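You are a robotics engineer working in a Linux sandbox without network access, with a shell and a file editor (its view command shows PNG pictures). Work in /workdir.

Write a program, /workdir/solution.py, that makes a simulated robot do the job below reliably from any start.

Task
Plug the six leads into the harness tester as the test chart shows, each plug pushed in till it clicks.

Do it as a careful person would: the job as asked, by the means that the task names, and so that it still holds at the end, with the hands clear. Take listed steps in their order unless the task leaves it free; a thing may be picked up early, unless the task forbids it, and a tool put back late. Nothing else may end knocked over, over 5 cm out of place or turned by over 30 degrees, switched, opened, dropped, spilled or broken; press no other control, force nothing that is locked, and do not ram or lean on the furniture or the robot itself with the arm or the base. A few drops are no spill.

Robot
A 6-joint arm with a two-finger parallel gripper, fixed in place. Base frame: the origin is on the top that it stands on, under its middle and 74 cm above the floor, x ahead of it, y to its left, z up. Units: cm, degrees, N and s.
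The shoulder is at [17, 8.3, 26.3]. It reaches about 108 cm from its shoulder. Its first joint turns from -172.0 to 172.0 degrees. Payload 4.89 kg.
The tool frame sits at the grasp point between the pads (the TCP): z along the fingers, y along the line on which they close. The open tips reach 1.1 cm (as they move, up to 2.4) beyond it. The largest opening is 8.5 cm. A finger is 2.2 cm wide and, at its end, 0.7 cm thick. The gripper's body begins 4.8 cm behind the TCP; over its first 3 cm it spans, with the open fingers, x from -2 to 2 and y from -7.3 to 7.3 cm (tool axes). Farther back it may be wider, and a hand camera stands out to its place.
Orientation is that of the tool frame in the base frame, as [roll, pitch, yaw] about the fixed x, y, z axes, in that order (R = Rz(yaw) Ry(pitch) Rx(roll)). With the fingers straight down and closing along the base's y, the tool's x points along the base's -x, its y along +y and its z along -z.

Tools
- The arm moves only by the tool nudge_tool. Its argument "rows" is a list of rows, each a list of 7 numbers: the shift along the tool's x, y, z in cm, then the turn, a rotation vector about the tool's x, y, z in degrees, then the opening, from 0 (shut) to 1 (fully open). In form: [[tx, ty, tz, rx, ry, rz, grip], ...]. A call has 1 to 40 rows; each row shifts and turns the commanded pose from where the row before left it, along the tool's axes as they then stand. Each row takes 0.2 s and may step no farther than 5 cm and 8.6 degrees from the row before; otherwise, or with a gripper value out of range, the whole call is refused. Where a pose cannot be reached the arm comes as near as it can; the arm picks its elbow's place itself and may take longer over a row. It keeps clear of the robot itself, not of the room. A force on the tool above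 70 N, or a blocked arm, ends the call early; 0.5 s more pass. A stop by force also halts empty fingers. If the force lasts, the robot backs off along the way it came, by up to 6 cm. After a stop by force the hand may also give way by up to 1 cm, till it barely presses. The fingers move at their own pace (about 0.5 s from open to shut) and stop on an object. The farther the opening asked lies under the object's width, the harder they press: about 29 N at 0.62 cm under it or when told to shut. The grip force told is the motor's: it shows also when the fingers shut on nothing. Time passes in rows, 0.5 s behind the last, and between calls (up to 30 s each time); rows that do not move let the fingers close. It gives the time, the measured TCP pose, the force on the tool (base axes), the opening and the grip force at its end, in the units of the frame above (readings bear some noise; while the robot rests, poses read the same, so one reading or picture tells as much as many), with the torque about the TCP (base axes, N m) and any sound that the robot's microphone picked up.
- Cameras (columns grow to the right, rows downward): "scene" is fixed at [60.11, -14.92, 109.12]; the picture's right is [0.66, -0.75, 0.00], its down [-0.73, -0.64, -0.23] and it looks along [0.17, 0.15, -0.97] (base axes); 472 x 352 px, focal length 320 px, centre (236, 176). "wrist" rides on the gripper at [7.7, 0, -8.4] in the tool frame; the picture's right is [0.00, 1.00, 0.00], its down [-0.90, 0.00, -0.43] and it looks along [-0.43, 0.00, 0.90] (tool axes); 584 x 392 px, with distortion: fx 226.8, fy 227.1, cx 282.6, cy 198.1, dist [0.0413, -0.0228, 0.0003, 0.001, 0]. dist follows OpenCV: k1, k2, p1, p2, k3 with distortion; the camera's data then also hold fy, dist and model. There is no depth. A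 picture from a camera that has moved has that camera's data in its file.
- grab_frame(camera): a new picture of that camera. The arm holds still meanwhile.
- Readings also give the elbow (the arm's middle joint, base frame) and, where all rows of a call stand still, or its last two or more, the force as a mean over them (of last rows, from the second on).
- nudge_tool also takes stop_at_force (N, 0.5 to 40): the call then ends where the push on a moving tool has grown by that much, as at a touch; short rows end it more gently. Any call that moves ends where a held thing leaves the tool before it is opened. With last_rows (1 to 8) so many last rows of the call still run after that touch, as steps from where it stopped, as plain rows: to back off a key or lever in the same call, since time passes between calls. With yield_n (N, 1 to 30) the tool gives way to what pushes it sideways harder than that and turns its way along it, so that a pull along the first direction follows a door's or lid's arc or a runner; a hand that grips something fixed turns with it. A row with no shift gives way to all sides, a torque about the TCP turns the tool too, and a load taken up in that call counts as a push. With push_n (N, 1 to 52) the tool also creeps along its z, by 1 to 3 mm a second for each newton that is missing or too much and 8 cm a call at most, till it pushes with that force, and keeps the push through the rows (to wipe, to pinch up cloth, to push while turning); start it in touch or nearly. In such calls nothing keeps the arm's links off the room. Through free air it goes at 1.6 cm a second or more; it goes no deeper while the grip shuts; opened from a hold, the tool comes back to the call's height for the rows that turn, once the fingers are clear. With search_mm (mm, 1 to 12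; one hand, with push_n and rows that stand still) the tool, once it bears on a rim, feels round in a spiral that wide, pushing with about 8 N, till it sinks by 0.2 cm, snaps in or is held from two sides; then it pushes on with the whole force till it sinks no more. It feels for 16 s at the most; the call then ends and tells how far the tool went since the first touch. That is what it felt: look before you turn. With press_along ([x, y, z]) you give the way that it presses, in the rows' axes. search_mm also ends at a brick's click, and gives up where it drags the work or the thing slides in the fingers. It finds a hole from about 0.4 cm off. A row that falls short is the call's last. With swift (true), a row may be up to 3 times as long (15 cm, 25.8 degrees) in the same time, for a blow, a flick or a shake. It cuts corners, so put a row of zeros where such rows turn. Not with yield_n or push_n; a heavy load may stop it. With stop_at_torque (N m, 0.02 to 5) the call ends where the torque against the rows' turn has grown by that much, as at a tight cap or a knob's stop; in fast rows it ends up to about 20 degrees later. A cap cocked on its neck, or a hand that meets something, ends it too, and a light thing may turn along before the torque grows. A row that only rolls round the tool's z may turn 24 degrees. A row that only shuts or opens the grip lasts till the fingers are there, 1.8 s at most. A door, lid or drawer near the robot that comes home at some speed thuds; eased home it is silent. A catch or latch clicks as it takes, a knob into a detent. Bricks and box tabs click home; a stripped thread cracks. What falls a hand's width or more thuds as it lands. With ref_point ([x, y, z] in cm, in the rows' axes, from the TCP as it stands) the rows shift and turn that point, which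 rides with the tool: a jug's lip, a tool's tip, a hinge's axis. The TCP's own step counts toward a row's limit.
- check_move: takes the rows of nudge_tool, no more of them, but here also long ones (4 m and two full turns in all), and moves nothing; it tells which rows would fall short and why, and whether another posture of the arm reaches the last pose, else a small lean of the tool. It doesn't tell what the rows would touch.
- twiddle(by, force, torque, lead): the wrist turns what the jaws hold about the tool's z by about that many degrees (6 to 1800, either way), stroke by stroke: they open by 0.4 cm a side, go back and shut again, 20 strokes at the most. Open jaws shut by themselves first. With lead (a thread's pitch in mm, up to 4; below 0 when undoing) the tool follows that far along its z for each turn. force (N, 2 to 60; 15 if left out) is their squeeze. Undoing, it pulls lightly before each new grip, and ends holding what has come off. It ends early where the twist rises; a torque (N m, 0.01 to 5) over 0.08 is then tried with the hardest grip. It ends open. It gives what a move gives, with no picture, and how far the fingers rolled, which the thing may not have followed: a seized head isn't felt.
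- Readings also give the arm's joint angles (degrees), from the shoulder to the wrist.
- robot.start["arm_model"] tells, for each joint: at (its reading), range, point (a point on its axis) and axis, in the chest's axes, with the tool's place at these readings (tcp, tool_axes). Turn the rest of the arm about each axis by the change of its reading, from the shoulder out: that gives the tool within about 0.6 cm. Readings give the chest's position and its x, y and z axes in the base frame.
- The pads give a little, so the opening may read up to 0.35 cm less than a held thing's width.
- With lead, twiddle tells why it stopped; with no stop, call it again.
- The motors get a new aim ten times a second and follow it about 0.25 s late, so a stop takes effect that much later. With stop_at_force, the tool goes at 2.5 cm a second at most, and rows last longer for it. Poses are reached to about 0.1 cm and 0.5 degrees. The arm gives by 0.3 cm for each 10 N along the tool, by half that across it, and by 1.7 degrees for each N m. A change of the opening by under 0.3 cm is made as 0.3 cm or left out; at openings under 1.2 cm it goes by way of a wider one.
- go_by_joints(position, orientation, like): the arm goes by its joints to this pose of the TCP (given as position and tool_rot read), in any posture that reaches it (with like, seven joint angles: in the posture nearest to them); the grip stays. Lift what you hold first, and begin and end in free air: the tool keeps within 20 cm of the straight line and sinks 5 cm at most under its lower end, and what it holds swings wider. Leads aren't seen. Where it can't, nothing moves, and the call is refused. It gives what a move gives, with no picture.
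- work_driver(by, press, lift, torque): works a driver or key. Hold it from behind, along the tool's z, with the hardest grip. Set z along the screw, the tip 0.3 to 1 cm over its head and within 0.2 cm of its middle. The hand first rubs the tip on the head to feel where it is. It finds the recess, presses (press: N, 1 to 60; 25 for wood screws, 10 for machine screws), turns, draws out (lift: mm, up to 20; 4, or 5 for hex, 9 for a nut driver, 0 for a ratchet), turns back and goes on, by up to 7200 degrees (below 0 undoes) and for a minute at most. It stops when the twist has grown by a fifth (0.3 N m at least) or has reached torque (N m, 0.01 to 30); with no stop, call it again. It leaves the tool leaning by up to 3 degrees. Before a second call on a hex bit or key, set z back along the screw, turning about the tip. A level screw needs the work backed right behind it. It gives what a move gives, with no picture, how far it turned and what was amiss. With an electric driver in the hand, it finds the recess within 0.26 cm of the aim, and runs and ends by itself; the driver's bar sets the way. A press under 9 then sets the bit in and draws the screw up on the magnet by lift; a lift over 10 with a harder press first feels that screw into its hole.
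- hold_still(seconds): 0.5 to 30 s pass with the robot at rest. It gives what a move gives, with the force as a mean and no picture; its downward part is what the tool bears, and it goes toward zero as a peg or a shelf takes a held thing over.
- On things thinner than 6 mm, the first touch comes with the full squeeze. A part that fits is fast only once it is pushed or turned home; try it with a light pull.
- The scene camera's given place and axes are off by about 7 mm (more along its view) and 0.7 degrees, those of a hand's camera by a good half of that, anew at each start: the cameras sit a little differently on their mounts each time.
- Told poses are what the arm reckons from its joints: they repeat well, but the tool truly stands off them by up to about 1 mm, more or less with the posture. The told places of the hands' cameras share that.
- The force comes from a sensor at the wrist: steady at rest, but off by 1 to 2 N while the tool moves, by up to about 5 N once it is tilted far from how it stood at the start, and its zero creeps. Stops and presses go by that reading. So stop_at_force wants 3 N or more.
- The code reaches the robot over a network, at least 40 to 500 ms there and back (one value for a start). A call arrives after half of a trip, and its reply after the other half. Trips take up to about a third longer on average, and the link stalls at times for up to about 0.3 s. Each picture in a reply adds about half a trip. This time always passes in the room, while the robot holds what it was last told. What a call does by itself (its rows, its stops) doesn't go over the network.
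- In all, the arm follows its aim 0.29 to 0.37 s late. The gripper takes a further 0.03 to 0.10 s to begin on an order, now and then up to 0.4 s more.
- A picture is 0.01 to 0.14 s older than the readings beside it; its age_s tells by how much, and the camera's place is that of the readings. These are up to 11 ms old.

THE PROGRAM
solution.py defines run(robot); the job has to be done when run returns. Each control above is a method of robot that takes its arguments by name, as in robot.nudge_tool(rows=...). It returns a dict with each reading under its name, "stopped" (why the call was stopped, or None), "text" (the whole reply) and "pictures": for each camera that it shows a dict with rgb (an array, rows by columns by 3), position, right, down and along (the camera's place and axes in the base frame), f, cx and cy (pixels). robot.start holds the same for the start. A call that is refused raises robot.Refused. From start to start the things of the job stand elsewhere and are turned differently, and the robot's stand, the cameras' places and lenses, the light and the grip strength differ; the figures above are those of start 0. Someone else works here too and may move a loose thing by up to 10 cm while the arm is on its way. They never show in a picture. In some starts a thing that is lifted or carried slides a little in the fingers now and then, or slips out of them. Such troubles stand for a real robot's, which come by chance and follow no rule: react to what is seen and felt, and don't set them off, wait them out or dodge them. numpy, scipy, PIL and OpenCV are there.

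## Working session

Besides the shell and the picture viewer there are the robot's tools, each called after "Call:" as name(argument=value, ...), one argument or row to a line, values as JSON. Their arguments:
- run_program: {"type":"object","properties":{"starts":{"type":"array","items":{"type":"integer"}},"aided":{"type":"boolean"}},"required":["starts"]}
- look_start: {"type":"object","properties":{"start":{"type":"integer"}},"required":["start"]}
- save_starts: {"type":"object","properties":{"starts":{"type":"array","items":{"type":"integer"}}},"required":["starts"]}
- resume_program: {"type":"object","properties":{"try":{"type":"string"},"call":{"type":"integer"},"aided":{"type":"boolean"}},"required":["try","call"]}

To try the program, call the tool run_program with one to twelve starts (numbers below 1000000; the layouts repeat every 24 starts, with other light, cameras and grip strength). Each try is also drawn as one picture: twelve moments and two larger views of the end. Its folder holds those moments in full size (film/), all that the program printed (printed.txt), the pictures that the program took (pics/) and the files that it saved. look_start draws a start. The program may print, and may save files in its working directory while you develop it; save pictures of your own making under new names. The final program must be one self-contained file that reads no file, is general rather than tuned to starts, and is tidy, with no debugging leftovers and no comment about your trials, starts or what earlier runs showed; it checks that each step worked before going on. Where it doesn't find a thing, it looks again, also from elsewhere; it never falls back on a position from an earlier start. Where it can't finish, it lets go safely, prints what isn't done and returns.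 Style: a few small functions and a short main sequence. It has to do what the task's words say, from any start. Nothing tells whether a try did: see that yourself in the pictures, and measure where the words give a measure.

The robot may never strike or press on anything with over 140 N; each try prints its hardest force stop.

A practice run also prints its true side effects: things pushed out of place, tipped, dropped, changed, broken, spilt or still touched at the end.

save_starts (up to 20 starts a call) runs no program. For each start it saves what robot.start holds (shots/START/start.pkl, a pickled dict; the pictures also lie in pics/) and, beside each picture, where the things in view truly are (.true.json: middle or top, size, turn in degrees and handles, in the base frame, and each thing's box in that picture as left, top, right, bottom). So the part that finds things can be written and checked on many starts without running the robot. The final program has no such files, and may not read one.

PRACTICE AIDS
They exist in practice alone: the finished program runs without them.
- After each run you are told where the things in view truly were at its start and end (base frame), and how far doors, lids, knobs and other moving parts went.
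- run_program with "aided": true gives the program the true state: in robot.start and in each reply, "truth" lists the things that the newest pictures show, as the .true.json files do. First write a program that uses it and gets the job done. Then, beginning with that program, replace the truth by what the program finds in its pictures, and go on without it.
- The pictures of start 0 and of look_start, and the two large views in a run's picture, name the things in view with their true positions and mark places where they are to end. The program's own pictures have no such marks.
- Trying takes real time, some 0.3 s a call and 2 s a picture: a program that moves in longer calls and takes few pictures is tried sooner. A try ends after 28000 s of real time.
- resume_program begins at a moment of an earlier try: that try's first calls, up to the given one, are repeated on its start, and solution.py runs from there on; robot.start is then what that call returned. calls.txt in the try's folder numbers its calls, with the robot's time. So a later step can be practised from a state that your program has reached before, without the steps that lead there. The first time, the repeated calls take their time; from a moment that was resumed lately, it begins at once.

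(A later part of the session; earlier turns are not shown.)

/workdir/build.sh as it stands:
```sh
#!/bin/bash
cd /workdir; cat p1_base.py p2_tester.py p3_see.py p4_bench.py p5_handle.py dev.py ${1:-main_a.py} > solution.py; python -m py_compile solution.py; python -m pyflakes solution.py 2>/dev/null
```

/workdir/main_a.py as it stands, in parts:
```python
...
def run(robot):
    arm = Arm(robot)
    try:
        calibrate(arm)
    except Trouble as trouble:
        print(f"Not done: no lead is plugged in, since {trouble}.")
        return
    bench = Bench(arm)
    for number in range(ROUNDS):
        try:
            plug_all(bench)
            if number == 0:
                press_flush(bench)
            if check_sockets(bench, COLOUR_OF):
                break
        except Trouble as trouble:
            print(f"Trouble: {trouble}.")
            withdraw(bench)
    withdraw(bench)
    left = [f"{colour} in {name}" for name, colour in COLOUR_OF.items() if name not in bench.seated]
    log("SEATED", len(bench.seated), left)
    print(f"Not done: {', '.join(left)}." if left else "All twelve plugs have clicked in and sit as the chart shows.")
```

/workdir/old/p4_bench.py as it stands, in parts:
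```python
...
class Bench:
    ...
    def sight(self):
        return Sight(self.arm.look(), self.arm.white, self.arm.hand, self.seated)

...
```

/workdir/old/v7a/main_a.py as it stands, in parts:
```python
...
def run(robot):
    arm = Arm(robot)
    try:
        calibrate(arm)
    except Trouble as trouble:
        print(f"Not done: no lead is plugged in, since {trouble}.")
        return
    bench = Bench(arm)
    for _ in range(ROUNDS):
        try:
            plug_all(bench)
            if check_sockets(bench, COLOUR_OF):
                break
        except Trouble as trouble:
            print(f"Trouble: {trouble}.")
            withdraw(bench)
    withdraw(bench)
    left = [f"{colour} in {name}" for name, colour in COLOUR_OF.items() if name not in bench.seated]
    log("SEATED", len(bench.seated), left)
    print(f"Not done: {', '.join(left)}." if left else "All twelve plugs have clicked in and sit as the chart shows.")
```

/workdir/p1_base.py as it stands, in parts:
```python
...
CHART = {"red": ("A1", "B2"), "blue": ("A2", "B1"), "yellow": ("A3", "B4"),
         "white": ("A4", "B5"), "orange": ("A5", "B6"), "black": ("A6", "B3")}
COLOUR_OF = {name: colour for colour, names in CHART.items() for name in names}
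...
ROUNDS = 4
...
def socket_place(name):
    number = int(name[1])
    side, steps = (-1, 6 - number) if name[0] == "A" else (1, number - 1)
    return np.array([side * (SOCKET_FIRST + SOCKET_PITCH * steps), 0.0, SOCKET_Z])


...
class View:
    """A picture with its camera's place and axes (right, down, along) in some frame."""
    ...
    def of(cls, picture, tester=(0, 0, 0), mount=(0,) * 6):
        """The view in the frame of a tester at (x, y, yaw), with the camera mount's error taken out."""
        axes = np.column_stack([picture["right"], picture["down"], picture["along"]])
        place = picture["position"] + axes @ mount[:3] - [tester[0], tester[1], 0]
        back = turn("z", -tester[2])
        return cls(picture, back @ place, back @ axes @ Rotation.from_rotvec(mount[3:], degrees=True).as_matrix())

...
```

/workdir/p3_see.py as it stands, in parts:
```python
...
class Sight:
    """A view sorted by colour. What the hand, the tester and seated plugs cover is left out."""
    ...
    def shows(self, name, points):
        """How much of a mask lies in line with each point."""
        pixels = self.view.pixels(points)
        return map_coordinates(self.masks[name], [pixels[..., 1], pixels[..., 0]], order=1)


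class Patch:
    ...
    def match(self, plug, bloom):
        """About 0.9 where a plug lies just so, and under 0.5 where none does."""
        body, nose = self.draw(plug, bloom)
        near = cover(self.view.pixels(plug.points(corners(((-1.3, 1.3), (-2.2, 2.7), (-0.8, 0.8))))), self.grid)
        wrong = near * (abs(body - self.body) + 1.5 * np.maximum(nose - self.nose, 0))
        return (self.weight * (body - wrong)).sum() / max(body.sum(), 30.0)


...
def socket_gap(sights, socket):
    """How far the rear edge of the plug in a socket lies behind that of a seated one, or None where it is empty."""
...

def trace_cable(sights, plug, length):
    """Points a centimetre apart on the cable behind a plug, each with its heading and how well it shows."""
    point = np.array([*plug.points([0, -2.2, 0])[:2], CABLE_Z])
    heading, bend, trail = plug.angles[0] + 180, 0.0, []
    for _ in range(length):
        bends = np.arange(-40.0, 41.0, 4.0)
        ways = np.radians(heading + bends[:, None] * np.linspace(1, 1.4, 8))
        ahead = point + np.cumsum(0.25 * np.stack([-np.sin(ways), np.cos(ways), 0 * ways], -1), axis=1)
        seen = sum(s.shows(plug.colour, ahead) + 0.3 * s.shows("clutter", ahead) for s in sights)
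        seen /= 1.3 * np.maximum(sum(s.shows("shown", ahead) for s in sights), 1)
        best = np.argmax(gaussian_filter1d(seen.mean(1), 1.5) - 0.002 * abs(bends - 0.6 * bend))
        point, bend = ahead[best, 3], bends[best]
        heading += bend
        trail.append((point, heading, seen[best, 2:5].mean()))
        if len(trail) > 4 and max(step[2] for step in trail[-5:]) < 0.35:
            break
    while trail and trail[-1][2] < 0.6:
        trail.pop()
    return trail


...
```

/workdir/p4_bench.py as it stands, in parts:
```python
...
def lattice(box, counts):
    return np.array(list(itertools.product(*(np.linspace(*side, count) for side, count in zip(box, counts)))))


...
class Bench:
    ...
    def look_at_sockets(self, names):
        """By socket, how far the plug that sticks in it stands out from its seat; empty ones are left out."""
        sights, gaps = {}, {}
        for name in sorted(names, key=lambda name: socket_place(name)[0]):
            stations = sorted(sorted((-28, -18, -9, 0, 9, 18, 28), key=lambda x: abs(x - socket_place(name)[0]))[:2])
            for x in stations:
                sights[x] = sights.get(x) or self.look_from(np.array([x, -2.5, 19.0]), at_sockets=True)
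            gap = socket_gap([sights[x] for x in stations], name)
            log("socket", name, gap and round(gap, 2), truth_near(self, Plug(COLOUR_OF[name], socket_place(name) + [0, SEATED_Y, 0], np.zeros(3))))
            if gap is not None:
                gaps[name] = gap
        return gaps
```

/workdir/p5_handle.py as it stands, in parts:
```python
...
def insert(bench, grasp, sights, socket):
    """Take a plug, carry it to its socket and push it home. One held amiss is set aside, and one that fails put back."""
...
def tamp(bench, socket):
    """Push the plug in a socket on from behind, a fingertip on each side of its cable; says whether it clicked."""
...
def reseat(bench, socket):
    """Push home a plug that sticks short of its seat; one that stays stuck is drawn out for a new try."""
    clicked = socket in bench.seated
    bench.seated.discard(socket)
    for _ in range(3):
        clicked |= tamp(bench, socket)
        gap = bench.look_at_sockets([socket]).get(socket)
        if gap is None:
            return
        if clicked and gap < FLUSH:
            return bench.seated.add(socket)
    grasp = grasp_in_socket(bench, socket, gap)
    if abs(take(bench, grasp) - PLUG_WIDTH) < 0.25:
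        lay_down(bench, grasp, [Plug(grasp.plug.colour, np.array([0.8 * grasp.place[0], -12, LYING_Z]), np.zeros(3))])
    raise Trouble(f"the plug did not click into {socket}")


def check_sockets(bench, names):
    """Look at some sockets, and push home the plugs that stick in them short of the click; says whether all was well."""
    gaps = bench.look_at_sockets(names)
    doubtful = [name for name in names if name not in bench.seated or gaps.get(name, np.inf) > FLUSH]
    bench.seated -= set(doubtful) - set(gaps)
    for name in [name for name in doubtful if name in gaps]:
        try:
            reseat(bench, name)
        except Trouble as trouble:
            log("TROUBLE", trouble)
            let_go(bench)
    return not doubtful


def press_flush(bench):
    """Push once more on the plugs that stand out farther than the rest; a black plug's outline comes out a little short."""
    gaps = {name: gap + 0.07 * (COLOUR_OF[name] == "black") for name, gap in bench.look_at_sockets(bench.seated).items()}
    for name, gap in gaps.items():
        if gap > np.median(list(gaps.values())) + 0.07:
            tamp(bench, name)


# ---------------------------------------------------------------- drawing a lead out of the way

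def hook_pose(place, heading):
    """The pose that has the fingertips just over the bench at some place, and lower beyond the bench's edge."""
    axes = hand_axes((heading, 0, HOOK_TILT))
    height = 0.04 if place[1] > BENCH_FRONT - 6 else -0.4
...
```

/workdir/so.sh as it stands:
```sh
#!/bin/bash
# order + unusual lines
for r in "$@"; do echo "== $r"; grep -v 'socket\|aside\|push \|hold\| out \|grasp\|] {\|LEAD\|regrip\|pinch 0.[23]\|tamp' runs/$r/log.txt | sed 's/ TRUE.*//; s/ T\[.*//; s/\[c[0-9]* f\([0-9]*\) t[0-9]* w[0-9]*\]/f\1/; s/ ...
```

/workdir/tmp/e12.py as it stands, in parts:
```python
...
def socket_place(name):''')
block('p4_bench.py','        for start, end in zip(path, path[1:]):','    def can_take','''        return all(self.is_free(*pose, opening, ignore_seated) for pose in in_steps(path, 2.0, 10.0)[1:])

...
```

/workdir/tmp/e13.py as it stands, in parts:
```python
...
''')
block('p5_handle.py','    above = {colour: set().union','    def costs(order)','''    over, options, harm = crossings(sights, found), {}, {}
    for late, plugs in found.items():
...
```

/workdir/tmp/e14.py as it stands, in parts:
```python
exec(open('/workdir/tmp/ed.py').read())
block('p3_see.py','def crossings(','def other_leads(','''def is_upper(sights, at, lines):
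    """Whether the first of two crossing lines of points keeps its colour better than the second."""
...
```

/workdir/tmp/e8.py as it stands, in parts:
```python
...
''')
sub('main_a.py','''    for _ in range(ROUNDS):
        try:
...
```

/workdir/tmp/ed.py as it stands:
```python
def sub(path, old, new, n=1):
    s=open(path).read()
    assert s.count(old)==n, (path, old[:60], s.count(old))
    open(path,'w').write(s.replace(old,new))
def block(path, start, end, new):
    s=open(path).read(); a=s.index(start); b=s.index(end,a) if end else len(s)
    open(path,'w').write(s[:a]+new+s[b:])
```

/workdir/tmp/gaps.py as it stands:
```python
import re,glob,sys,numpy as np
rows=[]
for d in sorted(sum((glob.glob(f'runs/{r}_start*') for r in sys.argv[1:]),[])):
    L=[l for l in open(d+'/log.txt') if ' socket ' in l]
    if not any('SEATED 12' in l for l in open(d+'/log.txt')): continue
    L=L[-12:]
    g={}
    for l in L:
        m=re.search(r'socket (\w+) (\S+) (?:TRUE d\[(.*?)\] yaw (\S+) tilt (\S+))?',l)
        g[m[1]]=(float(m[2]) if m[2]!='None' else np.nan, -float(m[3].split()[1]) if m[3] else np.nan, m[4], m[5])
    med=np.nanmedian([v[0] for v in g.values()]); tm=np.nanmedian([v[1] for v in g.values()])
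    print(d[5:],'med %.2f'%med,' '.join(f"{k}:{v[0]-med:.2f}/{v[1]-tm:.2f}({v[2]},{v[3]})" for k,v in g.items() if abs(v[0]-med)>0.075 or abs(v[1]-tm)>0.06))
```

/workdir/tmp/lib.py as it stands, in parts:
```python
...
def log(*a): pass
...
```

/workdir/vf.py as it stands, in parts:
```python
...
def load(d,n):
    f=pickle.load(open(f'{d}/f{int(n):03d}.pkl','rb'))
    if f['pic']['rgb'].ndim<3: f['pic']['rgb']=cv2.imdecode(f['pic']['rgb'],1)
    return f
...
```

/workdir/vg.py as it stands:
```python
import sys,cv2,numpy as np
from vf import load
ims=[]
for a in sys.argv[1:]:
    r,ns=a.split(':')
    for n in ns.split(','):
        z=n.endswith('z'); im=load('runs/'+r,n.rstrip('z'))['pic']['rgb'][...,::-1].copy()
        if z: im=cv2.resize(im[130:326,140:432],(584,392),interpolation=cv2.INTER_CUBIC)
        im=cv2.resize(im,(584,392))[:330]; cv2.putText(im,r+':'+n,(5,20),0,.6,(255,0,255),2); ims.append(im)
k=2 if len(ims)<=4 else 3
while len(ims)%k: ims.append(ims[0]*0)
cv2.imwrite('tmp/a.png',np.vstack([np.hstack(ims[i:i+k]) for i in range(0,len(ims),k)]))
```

Call:
resume_program(
  try="048_start373",
  call=515,
  aided=true,
)

```text
start 373: the program ran to its end; ended at 1236 s after 110 calls; force stops 0; side effects: none; picture: runs/049_start373/film.png
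truly, at the start (base frame, cm): red lead middle [82.9, -3.8, 0.4]; red plug middle [84.2, 8.6, 0.8], turned 6.0 degrees; blue lead middle [50.9, -7.7, 0.3]; blue plug middle [45.9, 3.7, 0.8], turned 10.0 degrees; blue plug middle [51.4, 4.7, 0.8], turned 10.0 degrees; yellow lead middle [100.5, -2.5, 0.3]; yellow plug middle [102.5, 9.8, 0.8], turned -22.0 degrees; yellow plug middle [107.7, 7.7, 0.8], turned -22.0 degrees; white lead middle [61.8, 4.7, 0.3]; white plug middle [56.2, 15.9, 0.8], turned 14.0 degrees; white plug middle [61.6, 17.1, 0.8], turned 14.0 degrees; orange lead middle [79.8, 2.4, 0.3]; black lead middle [85.7, 3.2, 0.5]
truly, at the end (base frame, cm): red lead middle [68.5, 10.2, 3.0]; blue lead middle [67.7, 7.7, 2.8]; yellow lead middle [76.0, 9.6, 3.8]; yellow plug middle [92.1, 18.1, 4.6], turned 0.0 degrees; white lead middle [80.1, 9.7, 3.4]; white plug middle [96.3, 18.1, 4.6], turned 0.0 degrees; orange lead middle [84.0, 12.2, 3.6]; orange plug middle [100.5, 18.1, 4.6], turned 0.0 degrees; black lead middle [80.5, 7.2, 2.0]; black plug middle [87.9, 18.1, 4.6], turned 0.0 degrees; test chart middle [80.1, 42.6, 18.5], turned 0.0 degrees
```

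```bash
cd /workdir && cut -c1-130 runs/049_start373/log.txt; python tmp/gaps.py 049
```

```text
[c5 f0 t1066 w607] tamp A1 [] p[-24.47  -4.9    6.18
[c13 f0 t1080 w614] tamp A2 [] p[-20.25  -4.9    6.1 
[c21 f0 t1094 w620] tamp A3 [] p[-16.11  -4.91   6.18
[c29 f0 t1107 w627] tamp A4 [] p[-11.82  -4.91   6.16
[c37 f0 t1121 w637] tamp A5 [] p[-7.77 -4.91  6.1 ] a
[c45 f0 t1136 w649] tamp A6 [] p[-3.54 -4.91  6.16] a
[c53 f0 t1149 w658] tamp B1 [] p[ 3.53 -4.92  6.19] a
[c61 f0 t1163 w666] tamp B2 [] p[ 7.72 -4.9   6.13] a
[c69 f0 t1176 w673] tamp B3 [] p[11.86 -4.91  6.18] a
[c77 f0 t1190 w680] tamp B4 [] p[16.09 -4.94  6.12] a
[c85 f0 t1204 w688] tamp B5 [] p[20.26 -4.91  6.09] a
[c93 f0 t1219 w697] tamp B6 [] p[24.33 -4.91  6.08] a
[c100 f2 t1228 w704] socket A1 -0.01 TRUE d[-0.11 -0.09 -0.05] yaw 0 tilt 90 z [3.8, 5.4]
[c100 f2 t1228 w704] socket A2 0.05 TRUE d[-0.11 -0.09 -0.05] yaw 0 tilt 90 z [3.8, 5.4]
[c102 f3 t1230 w705] socket A3 0.05 TRUE d[-0.11 -0.08 -0.05] yaw 0 tilt 90 z [3.8, 5.4]
[c102 f3 t1230 w705] socket A4 0.05 TRUE d[-0.11 -0.08 -0.05] yaw 0 tilt 90 z [3.8, 5.4]
[c104 f4 t1231 w706] socket A5 0.08 TRUE d[-0.21 -0.17 -0.05] yaw -2 tilt 91 z [3.7, 5.4]
[c104 f4 t1231 w706] socket A6 -0.04 TRUE d[-0.11 -0.07 -0.05] yaw 0 tilt 90 z [3.8, 5.4]
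[c106 f5 t1233 w707] socket B1 0.02 TRUE d[-0.11 -0.06 -0.05] yaw 0 tilt 90 z [3.8, 5.4]
[c106 f5 t1233 w707] socket B2 0.02 TRUE d[-0.11 -0.05 -0.05] yaw 0 tilt 90 z [3.8, 5.4]
[c108 f6 t1234 w708] socket B3 -0.04 TRUE d[-0.11 -0.05 -0.05] yaw 0 tilt 90 z [3.8, 5.4]
[c108 f6 t1234 w708] socket B4 0.05 TRUE d[-0.11 -0.04 -0.05] yaw 0 tilt 90 z [3.8, 5.4]
[c110 f7 t1236 w710] socket B5 0.05 TRUE d[-0.11 -0.04 -0.05] yaw 0 tilt 90 z [3.8, 5.4]
[c110 f7 t1236 w710] socket B6 0.02 TRUE d[-0.11 -0.03 -0.05] yaw 0 tilt 90 z [3.8, 5.4]
```

```bash
cd /workdir && cat tmp/gaps.py; cat tmp/lib.py; cat vf.py | head -20
```

```text
import re,glob,sys,numpy as np
rows=[]
for d in sorted(sum((glob.glob(f'runs/{r}_start*') for r in sys.argv[1:]),[])):
    L=[l for l in open(d+'/log.txt') if ' socket ' in l]
    if not any('SEATED 12' in l for l in open(d+'/log.txt')): continue
    L=L[-12:]
    g={}
    for l in L:
        m=re.search(r'socket (\w+) (\S+) (?:TRUE d\[(.*?)\] yaw (\S+) tilt (\S+))?',l)
        g[m[1]]=(float(m[2]) if m[2]!='None' else np.nan, -float(m[3].split()[1]) if m[3] else np.nan, m[4], m[5])
    med=np.nanmedian([v[0] for v in g.values()]); tm=np.nanmedian([v[1] for v in g.values()])
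    print(d[5:],'med %.2f'%med,' '.join(f"{k}:{v[0]-med:.2f}/{v[1]-tm:.2f}({v[2]},{v[3]})" for k,v in g.items() if abs(v[0]-med)>0.075 or abs(v[1]-tm)>0.06))
import sys,pickle,glob,time,numpy as np
exec(''.join(open(f'/workdir/{f}.py').read() for f in ('p1_base','p2_tester','p3_see','p4_bench','p5_handle')))
np.set_printoptions(suppress=True,linewidth=200)
def log(*a): pass
class R: pass
TESTERS=pickle.load(open('/workdir/tmp/testers.pkl','rb'))
SHOTS=sorted(int(d.split('/')[-1]) for d in glob.glob('/workdir/shots/*'))
def start(n):
    r=R(); r.start=pickle.load(open(f'/workdir/shots/{n}/start.pkl','rb')); return r
import sys,pickle,cv2,numpy as np
ims=[]
def load(d,n):
    f=pickle.load(open(f'{d}/f{int(n):03d}.pkl','rb'))
    if f['pic']['rgb'].ndim<3: f['pic']['rgb']=cv2.imdecode(f['pic']['rgb'],1)
    return f
if __name__=="__main__":
    d=sys.argv[1]
    for n in sys.argv[2:]:
        z=n.endswith('z'); n=n.rstrip('z')
        im=load(d,n)['pic']['rgb'][...,::-1].copy()
        if z: im=cv2.resize(im[130:326,140:432],(584,392),interpolation=cv2.INTER_CUBIC)
        im=cv2.resize(im,(584,392))
        cv2.putText(im,n,(5,20),0,.7,(255,0,255),2); ims.append(im)
    k=2 if len(ims)<=6 else 3
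    while len(ims)%k: ims.append(ims[0]*0)
    cv2.imwrite('tmp/a.png',np.vstack([np.hstack(ims[i:i+k]) for i in range(0,len(ims),k)]))
```

```bash
cd /workdir && cat > tmp/t20.py <<'E'
exec(open('/workdir/tmp/lib.py').read())
sys.path.insert(0,'/workdir')
from vf import load
import re
from multiprocessing import Pool
def one(d):
    out=[]
    L=[l for l in open(d+'/log.txt') if ' socket ' in l and 'TRUE' in l and 'None' not in l][-24:]
    cal=pickle.load(open(d+'/calib.pkl','rb')); cache={}
    for l in L:
        m=re.match(r'\[c\d+ f(\d+).*socket (\w+) (\S+) TRUE d\[(.*?)\] yaw (\S+) tilt (\S+)',l)
        n=int(m[1]); name=m[2]; dd=np.array(m[4].split(),float)
        if abs(dd).max()>.8: continue
        S=[]
        for i in (n-1,n):
            if i not in cache:
                f=load(d,i); cache[i]=Sight(View.of(f['pic'],f['tester'],f['mount']),cal[2],cal[3])
            S.append(cache[i])
        st=sorted(sorted((-28,-18,-9,0,9,18,28),key=lambda x:abs(x-socket_place(name)[0]))[:2])
        if abs(S[0].view.place[0]-st[0])>3: continue
        c=COLOUR_OF[name]
        # boot middle
        xs=np.linspace(-0.9,0.9,37)
        res=[]
        for y,z in ((-3.6,0.0),):
            pts=socket_place(name)+np.array([[(x,yy,z) for x in xs] for yy in np.linspace(y-.3,y+.3,5)])
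            v=[s.shows(c,pts).mean(0) for s in S]
            res.append(np.mean([(w*xs).sum()/max(w.sum(),1e-3) for w in v]))
        xs=np.linspace(-1.6,1.6,65)
        pts=socket_place(name)+np.array([[(x,yy,0.8) for x in xs] for yy in np.linspace(-1.2,-.5,5)])
        w=np.min([s.shows(c,pts) for s in S],0).mean(0); b0=(w*xs).sum()/max(w.sum(),1e-3)
        pts=socket_place(name)+np.array([[(x,yy,0.8) for x in xs] for yy in np.linspace(-2.4,-2.0,5)])
        w=np.min([s.shows(c,pts) for s in S],0).mean(0); b1=(w*xs).sum()/max(w.sum(),1e-3)
        out.append((d[-12:],name,c,float(m[3]),-dd[1],float(m[5]),float(m[6]),res[0],b0,b1))
    return out
if __name__=='__main__':
    D=sorted(sum((glob.glob(f'/workdir/runs/{r}_start*') for r in ('036','037','046','048')),[]))
    D=[d for d in D if glob.glob(d+'/calib.pkl')]
    with Pool(8) as p: R_=sum(p.map(one,D),[])
    pickle.dump(R_,open('/workdir/tmp/t20.pkl','wb'))
    print(len(R_))
    for c in CHART:
        a=np.array([r[7:] for r in R_ if r[2]==c and abs(r[5])<1]); print(c,len(a),a.mean(0).round(3),a.std(0).round(3),np.percentile(abs(a),98,axis=0).round(2))
    for r in R_:
        if 2<=abs(r[5])<90 or abs(r[7])>.15: print(*r[:2],*np.round(r[3:],2))
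E
nproc; time python tmp/t20.py | cut -c1-110 | head -90
```

```text
2
667
red 89 [-0.021 -0.03  -0.029] [0.026 0.025 0.03 ] [0.08 0.07 0.1 ]
blue 117 [-0.018 -0.022 -0.021] [0.023 0.025 0.02 ] [0.06 0.07 0.06]
yellow 100 [-0.021 -0.026 -0.024] [0.022 0.024 0.03 ] [0.07 0.07 0.08]
white 115 [-0.022 -0.011 -0.024] [0.026 0.019 0.022] [0.07 0.06 0.07]
orange 111 [-0.026 -0.01  -0.032] [0.029 0.022 0.032] [0.1  0.07 0.09]
black 33 [-0.028 -0.031 -0.03 ] [0.018 0.026 0.016] [0.07 0.08 0.05]
/036_start50 A5 0.05 0.13 3.0 93.0 0.25 0.11 0.2
/036_start50 B3 -0.01 0.09 -3.0 91.0 -0.19 -0.07 -0.11
/036_start53 A1 0.11 0.11 4.0 90.0 0.19 0.08 0.12
/036_start53 A5 0.26 0.31 6.0 88.0 0.29 0.1 0.19
/036_start53 B6 0.44 0.43 -6.0 88.0 -0.41 0.0 -0.32
/036_start53 A1 0.14 0.11 4.0 90.0 0.21 0.11 0.14
/036_start58 A1 0.05 0.08 -3.0 87.0 -0.29 -0.12 -0.19
/036_start58 B6 0.08 -0.02 -2.0 90.0 -0.12 0.0 -0.12
/036_start62 A6 0.02 0.1 -3.0 94.0 -0.23 -0.14 -0.17
/036_start65 A3 0.08 0.07 4.0 90.0 0.25 0.08 0.17
/036_start71 B6 0.11 -0.07 -4.0 93.0 -0.33 0.0 -0.26
/037_start72 B6 0.41 0.15 -7.0 87.0 -0.45 0.0 -0.36
/037_start72 B2 0.14 -0.0 -4.0 91.0 -0.34 -0.17 -0.27
/037_start72 B6 0.26 -0.05 -5.0 92.0 -0.44 0.0 -0.36
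/037_start81 A5 0.02 0.05 2.0 90.0 0.09 0.02 0.05
/037_start81 A5 0.02 0.05 2.0 90.0 0.11 0.04 0.1
/037_start83 A1 0.05 0.04 2.0 90.0 0.14 0.05 0.1
/037_start83 B4 0.14 0.12 3.0 86.0 0.21 0.04 0.11
/037_start83 A1 0.02 0.04 2.0 90.0 0.13 0.06 0.1
/037_start83 A3 0.17 0.23 12.0 90.0 0.65 0.31 0.52
/037_start85 A1 0.14 0.16 4.0 91.0 0.21 0.1 0.14
/037_start85 A4 0.05 -0.04 3.0 90.0 0.19 0.07 0.1
/037_start85 A4 0.05 -0.04 3.0 90.0 0.2 0.05 0.12
/037_start88 A1 0.02 0.08 2.0 90.0 0.09 0.05 0.07
/037_start88 A1 -0.01 0.08 2.0 90.0 0.09 0.05 0.06
/037_start88 A4 0.02 0.08 2.0 90.0 0.17 -0.03 0.1
/037_start88 A1 -0.01 0.08 2.0 90.0 0.1 0.05 0.08
/037_start88 A4 0.05 0.08 2.0 90.0 0.18 -0.04 0.11
046_start347 A5 0.17 0.23 8.0 90.0 0.5 0.21 0.35
046_start347 B5 0.26 0.2 -4.0 89.0 -0.3 0.0 -0.2
046_start347 A3 0.08 0.14 4.0 90.0 0.21 0.05 0.13
046_start347 B5 0.05 0.09 2.0 86.0 0.11 0.0 0.06
046_start347 A3 0.08 0.14 4.0 90.0 0.19 0.05 0.13
046_start347 B5 0.17 0.1 -5.0 94.0 -0.35 0.0 -0.24
048_start370 A1 0.05 -0.08 6.0 90.0 0.39 0.16 0.27
048_start370 A1 0.08 -0.08 6.0 90.0 0.36 0.12 0.25
048_start373 A1 0.08 0.19 4.0 90.0 0.22 0.11 0.14
048_start373 A6 0.14 0.27 4.0 88.0 0.24 0.06 0.14
048_start373 B2 0.08 0.15 -4.0 89.0 -0.29 -0.16 -0.23
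048_start373 A1 0.05 0.19 4.0 90.0 0.2 0.08 0.12
048_start373 B2 0.14 0.15 -4.0 89.0 -0.27 -0.12 -0.21
048_start375 B2 0.08 0.25 2.0 93.0 0.05 -0.02 -0.01
048_start375 B4 0.2 0.34 -5.0 91.0 -0.36 -0.15 -0.27
048_start375 B2 0.11 0.25 2.0 93.0 0.06 -0.01 0.01
048_start377 B2 0.14 0.13 -4.0 94.0 -0.37 -0.17 -0.28
real	0m32.592s
user	0m50.164s
sys	0m6.279s
```

```bash
cd /workdir && python - <<'E'
exec(open('/workdir/tmp/ed.py').read())
sub('p3_see.py','''def trace_cable(sights, plug, length):
''','''def socket_skew(sights, socket):
    """How far the boot of the plug in a socket stands off the socket's axis."""
    boot = lattice(((-0.9, 0.9), (-3.9, -3.3), (0, 0)), (37, 5, 1))
    seen = sum(sight.shows(COLOUR_OF[socket], socket_place(socket) + boot) for sight in sights)
    return abs(seen @ boot[:, 0]) / max(seen.sum(), 1)


def trace_cable(sights, plug, length):
''')
sub('p4_bench.py','''        """By socket, how far the plug that sticks in it stands out from its seat; empty ones are left out."""
        sights, gaps = {}, {}
''','''        """By socket, how far the plug that sticks in it stands out and askew; empty ones are left out."""
        sights, gaps, skews = {}, {}, {}
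''')
sub('p4_bench.py','''            gap = socket_gap([sights[x] for x in stations], name)
''','''            pair = [sights[x] for x in stations]
            gap = socket_gap(pair, name)
''')
sub('p4_bench.py','''                gaps[name] = gap
        return gaps
''','''                gaps[name], skews[name] = gap, socket_skew(pair, name)
        return gaps, skews
''')
sub('p5_handle.py','bench.look_at_sockets([socket]).get(socket)','bench.look_at_sockets([socket])[0].get(socket)')
sub('p5_handle.py','    gaps = bench.look_at_sockets(names)\n','    gaps, _ = bench.look_at_sockets(names)\n')
block('p5_handle.py','def press_flush(bench):','# ---------------------------------------------------------------- drawing a lead out of the way','''def press_flush(bench):
    """Push once more on plugs that stand askew or out farther than the rest; a black outline comes out a little short."""
    for _ in range(2):
        gaps, skews = bench.look_at_sockets(bench.seated)
        gaps = {name: gap + 0.07 * (COLOUR_OF[name] == "black") for name, gap in gaps.items()}
        proud = [name for name, gap in gaps.items() if gap > np.median(list(gaps.values())) + 0.07 or skews[name] > 0.15]
        for name in proud:
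            tamp(bench, name)
        if not proud:
            return


''')
sub('main_a.py','''    for number in range(ROUNDS):
''','''    for _ in range(ROUNDS):
''')
sub('main_a.py','''            if number == 0:
                press_flush(bench)
''','''            press_flush(bench)
''')
E
sed -n '/def press_flush/,/^def hook_pose/p' p5_handle.py | tail -6; W=105 ./so.sh 048_start375 048_start377
```

```text
            return


# ---------------------------------------------------------------- drawing a lead out of the way

def hook_pose(place, heading):
== 048_start375
f12 ORDER red0.0 yel0.4<bla bla5.0<yel ora1.1(drag [ -6 -20]) whi0.4(drag [-25 -14]) blu0.0
f17 ORDER red0.0 yel0.4<bla bla5.0<yel ora1.1(drag [ -6 -20]) whi0.2 blu0.0
f22 ORDER red0.0 yel0.4<bla bla5.0<yel ora0.9(drag [ -6 -20]) whi0.2 blu0.0
f27 ORDER red0.0 yel0.4<bla bla5.0<yel ora1.2 whi0.2 blu0.0
f30 red A1 [ 4.41 -6.93] [8.4] 0.84 0.29
f35 red B2 [ 1.48 -12.27] [-51.6] 0.83 0.18
f42 ORDER yel0.0<bla bla4.6<yel ora0.4 whi0.0 blu0.0
f45 yellow A3 [28.85 -5.55] [-7.8] 0.9 0.44
f57 yellow A3 [-16.16 -4.11] [40] 0.87 0.12
f62 yellow B4 [ 17.6 -14.39] [-78.8] 0.83 0.13
f69 ORDER bla0.0 ora0.0 whi0.0 blu0.0
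f79 black A6 [11.45 -5] [-30] 0.8 1.45 
f81 pull black 1.64 0.29 [] [ 4.5 -17.5 2.5] [-38 0 5] lift 0.7 by [-8.1 -4 ]
f93 black A6 [ 5.26 -10.23] [-35.4] 0.65 0.95 
f94 !another lead is between the fingers with the black plug
f110 black A6 [ 6.15 -9.45 1.41] [-31.8 0 13.1] 0.67 0.88 
f112 !black is not between the fingers
f125 black A6 [ 6.47 -7.53] [-29.7] 0.43 3.65 
f127 pull black 2.77 0.38 [] [ -3.8 -15.3 2.5] [-58 0 5] lift 0.7 by [-3.4 -0.9]
f139 black B3 [ 4.8 -10.45] [-68.5] 0.48 2.13 
f141 pull black 1.33 0.19 [] [ -2.2 -17.6 2.5] [-29 0 5] lift 0.7 by [-2.8 -6.5]
f153 black A6 [ 0.21 -12.69] [-14.7] 0.69 1.15 
f153 !black is not between the fingers
f169 black A6 [ 0.56 -9.52 1.16] [-14.8 -0 17.7] 0.51 1.31 
f186 black A6 [-3.24 -3.08] [-2.2] 0.78 0.17
f200 black B3 [ 7.41 -10.69] [-69.9] 0.42 1.57 
f202 pull black 1.87 0.51 [] [ 1.2 -13 2.7] [77 0 25] lift 4.0 by [-5.1 -0.4]
f202 pull stopped p[ -1.29 -13.16 6.71] a[82.1 -0.4 24.7] F[ 3.4 1.2 -0.6]
f214 black B3 [ 6.25 -9.94 1.03] [-75.6 -0 -7.3] 0.82 1.18 
f218 stopped: stopped in row 32: the held thing left the tool; the commanded pose is now the measured one
f218 caught p[ 4.68 -7.82 9.8 ] a[-69.2 -0.1 32.7] F[-0.6 -0.2 -1.1]
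f218 failed the black slipped from the fingers
f218 !black slipped from the fingers
f223 black B3 [ 6.62 -7.98] [-65.2] 0.82 0.54 
f226 failed the gave way in the fingers at B3
f226 lay down [ 6.9 -7.9 0.8] [-67] 0
f226 !gave way in the fingers at B3
f231 black B3 [ 6.81 -7.24 1.27] [-61.2 0 -16.9] 0.78 0.75 
f238 ORDER ora0.0 whi0.0 blu0.0
f241 orange B6 [-13.48 -17.72] [2.6] 0.74 1.2
f243 pull orange 0.87 0.1 [orange] [-13.4 -22 2.5] [3 0 5] lift 0.7 by [ 0.2 -5 ]
f246 orange B6 [-13.19 -22.75] [1.7] 0.84 0.21
f251 orange A5 [ -2.29 -19.96] [92.8] 0.86 0.12
f258 ORDER whi0.0 blu0.0
f261 white B5 [-19.25 -16.12] [-9.7] 0.89 0.13
f266 white A4 [ -5.38 -20.6] [89.7] 0.88 0.03
f273 ORDER blu0.0
f276 blue B1 [-31 -12.05] [-29.1] 0.88 0.34
f281 blue A2 [-21.46 -16.65] [77.6] 0.88 0.02
f297 SEATED 12 []
== 048_start377
f12 ORDER red0.0 yel0.0 bla0.4<yel ora1.3(drag [ -2 -21]) whi0.8(drag [-12 -20]) blu0.0
f17 ORDER red0.0 yel0.0 bla0.4<yel ora1.2(drag [ -2 -21]) whi0.6 blu0.0
f22 ORDER red0.0 yel0.0 bla0.4<yel ora1.1(drag [ -2 -23]) whi0.6 blu0.0
f27 ORDER red0.0 yel0.0 bla0.4<yel ora1.2 whi0.6 blu0.0
f30 red A1 [ 2.3 -9.8 0.8] [35.4] 0.82 0.43
f35 red B2 [ 3.3 -13.69] [-36.6] 0.83 0.33
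f42 ORDER yel0.0 bla0.4<yel ora0.4 whi0.4 blu0.0
f45 yellow A3 [ 25.18 -21.87] [-14.4] 0.9 0.3
f50 yellow B4 [ 16.21 -21] [-91.7] 0.87 0.39
f57 ORDER bla0.0 ora0.0 whi0.0 blu0.0
f60 black A6 [10.81 -9.98] [-42.2] 0.65 0.75 
f62 pull black 1.46 0.24 [] [ 5.8 -15.3 2.5] [-46 0 5] lift 4.0 by [-5.8 -0.4]
f71 black A6 [ 3.01 -8.93] [-21.3] 0.51 1.46 
f73 pull black 2.34 0.3 [black] [ -1.8 -20.2 2.5] [-21 0 5] lift 0.7 by [-3.2 -1.4]
f73 !fingers came down on something
f89 black A6 [ 3 -8.95] [-21.4] 0.52 1.44 
f91 !fingers ran into something
f107 black A6 [ 2.91 -10.69 1.12] [-18.3 0 6.7] 0.81 1.66 
f109 pull black nose 0.92 0.51 [] [ 3 -10.1 3.2] [-4 0 29] lift 0.3 by [-3.2 3.2]
f109 pinch 1.95
f109 pull stopped p[-0.26 -6.86 3.51] a[ 1.9 -0.3 28.5] F[ 1.7 0.4 -0.8]
f121 black B3 [ 5.94 -11.47] [-70.8] 0.46 1.86 
f122 !another lead is between the fingers with the black plug
f138 black B3 [ 5.95 -11.47] [-71.8] 0.44 2.11 
f140 pull black 2.23 0.59 [] [ -1.3 -17.7 2.5] [-24 0 5] lift 0.7 by [-1.6 -3.2]
f152 black A6 [ 0.53 -11.94] [-16.2] 0.71 1.51 
f152 !black is not between the fingers
f168 black A6 [ 1.2 -9.5 0.8] [-17.3] 0.55 1.14 
f182 black B3 [ 5.48 -8.91 1 ] [-72.6 0 -8.4] 0.69 0.92 
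f184 pull black 1.99 0.61 [] [-3.7 -6.8 5.6] [0 0 5] lift 0.7 by [-7.9 0.1]
f184 pull stopped p[-5.04 -6.77 6.24] a[-0.1 -0.2 5.1] F[ 1.1 -0.4 -2 ]
f196 black B3 [ 5.62 -8.67] [-74.3] 0.61 0.96 
f204 ORDER ora0.0 whi0.0 blu0.0
f207 orange B6 [ -6.08 -18.84] [16.3] 0.77 1.29
f209 pull orange 0.84 0.06 [orange] [ -4.7 -22.9 2.5] [20 0 5] lift 0.7 by [ 2.4 -1.9]
f212 orange B6 [ -2.94 -20.6] [9] 0.84 0.2
f217 orange A5 [ -3.24 -19.16] [91.6] 0.83 0.09
f224 ORDER whi0.0 blu0.0
f227 white B5 [-12.06 -18.12] [7.2] 0.74 0.6
f232 white A4 [ -5.84 -19.4] [86.9] 0.88 0.01
f239 ORDER blu0.0
f242 blue B1 [-30.79 -4.35] [4.2] 0.89 0.06
f248 blue A2 [-21.03 -15.19] [72.6] 0.88 0.01
f264 SEATED 12 []
```

```bash
cd /workdir && python vg.py 048_start375:11,27,41,55,67,78 048_start377:11,27,41,48,55,59
```

```text
(no output)
```

View /workdir/tmp/a.png

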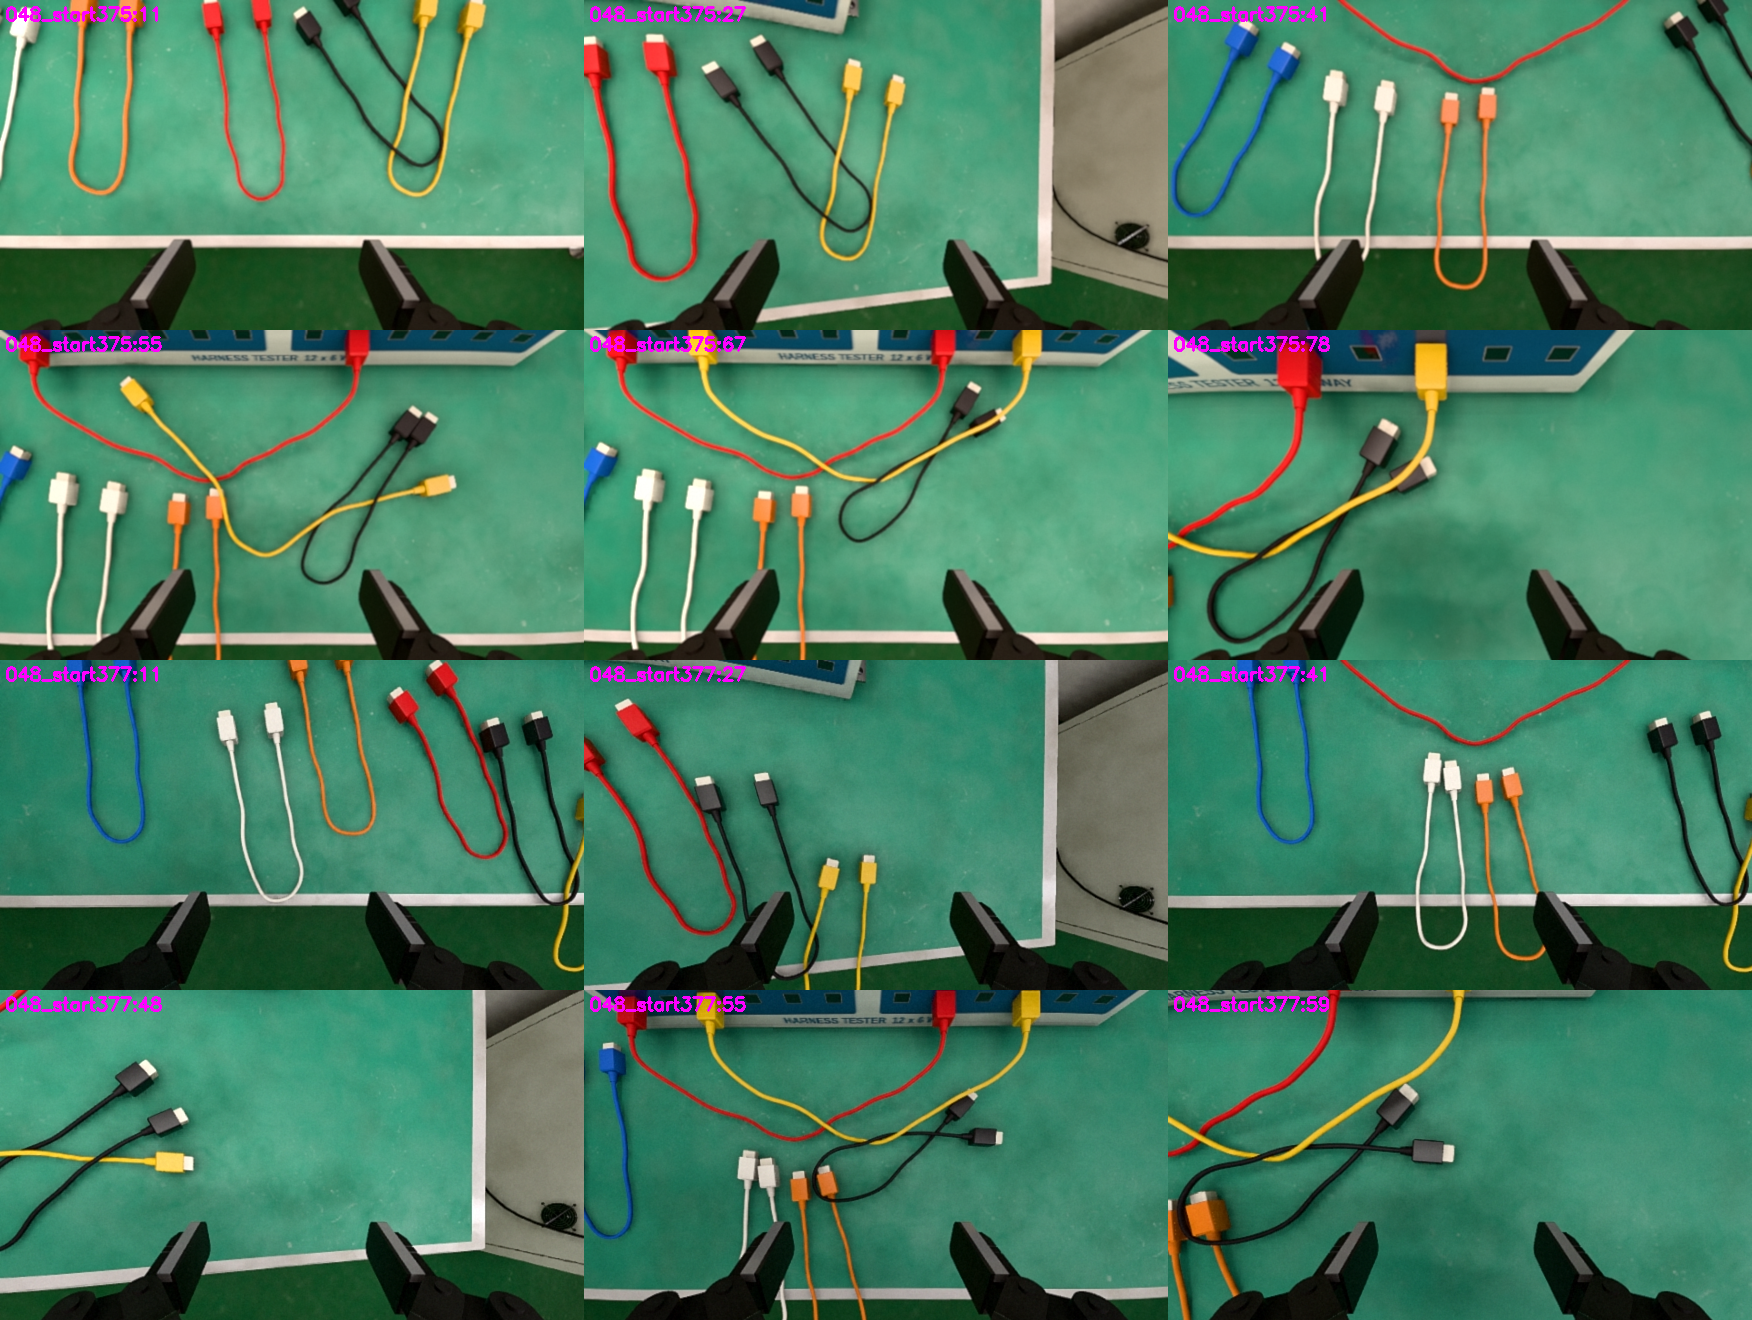

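```bash
cd /workdir && ./build.sh
```

```text
(no output)
```

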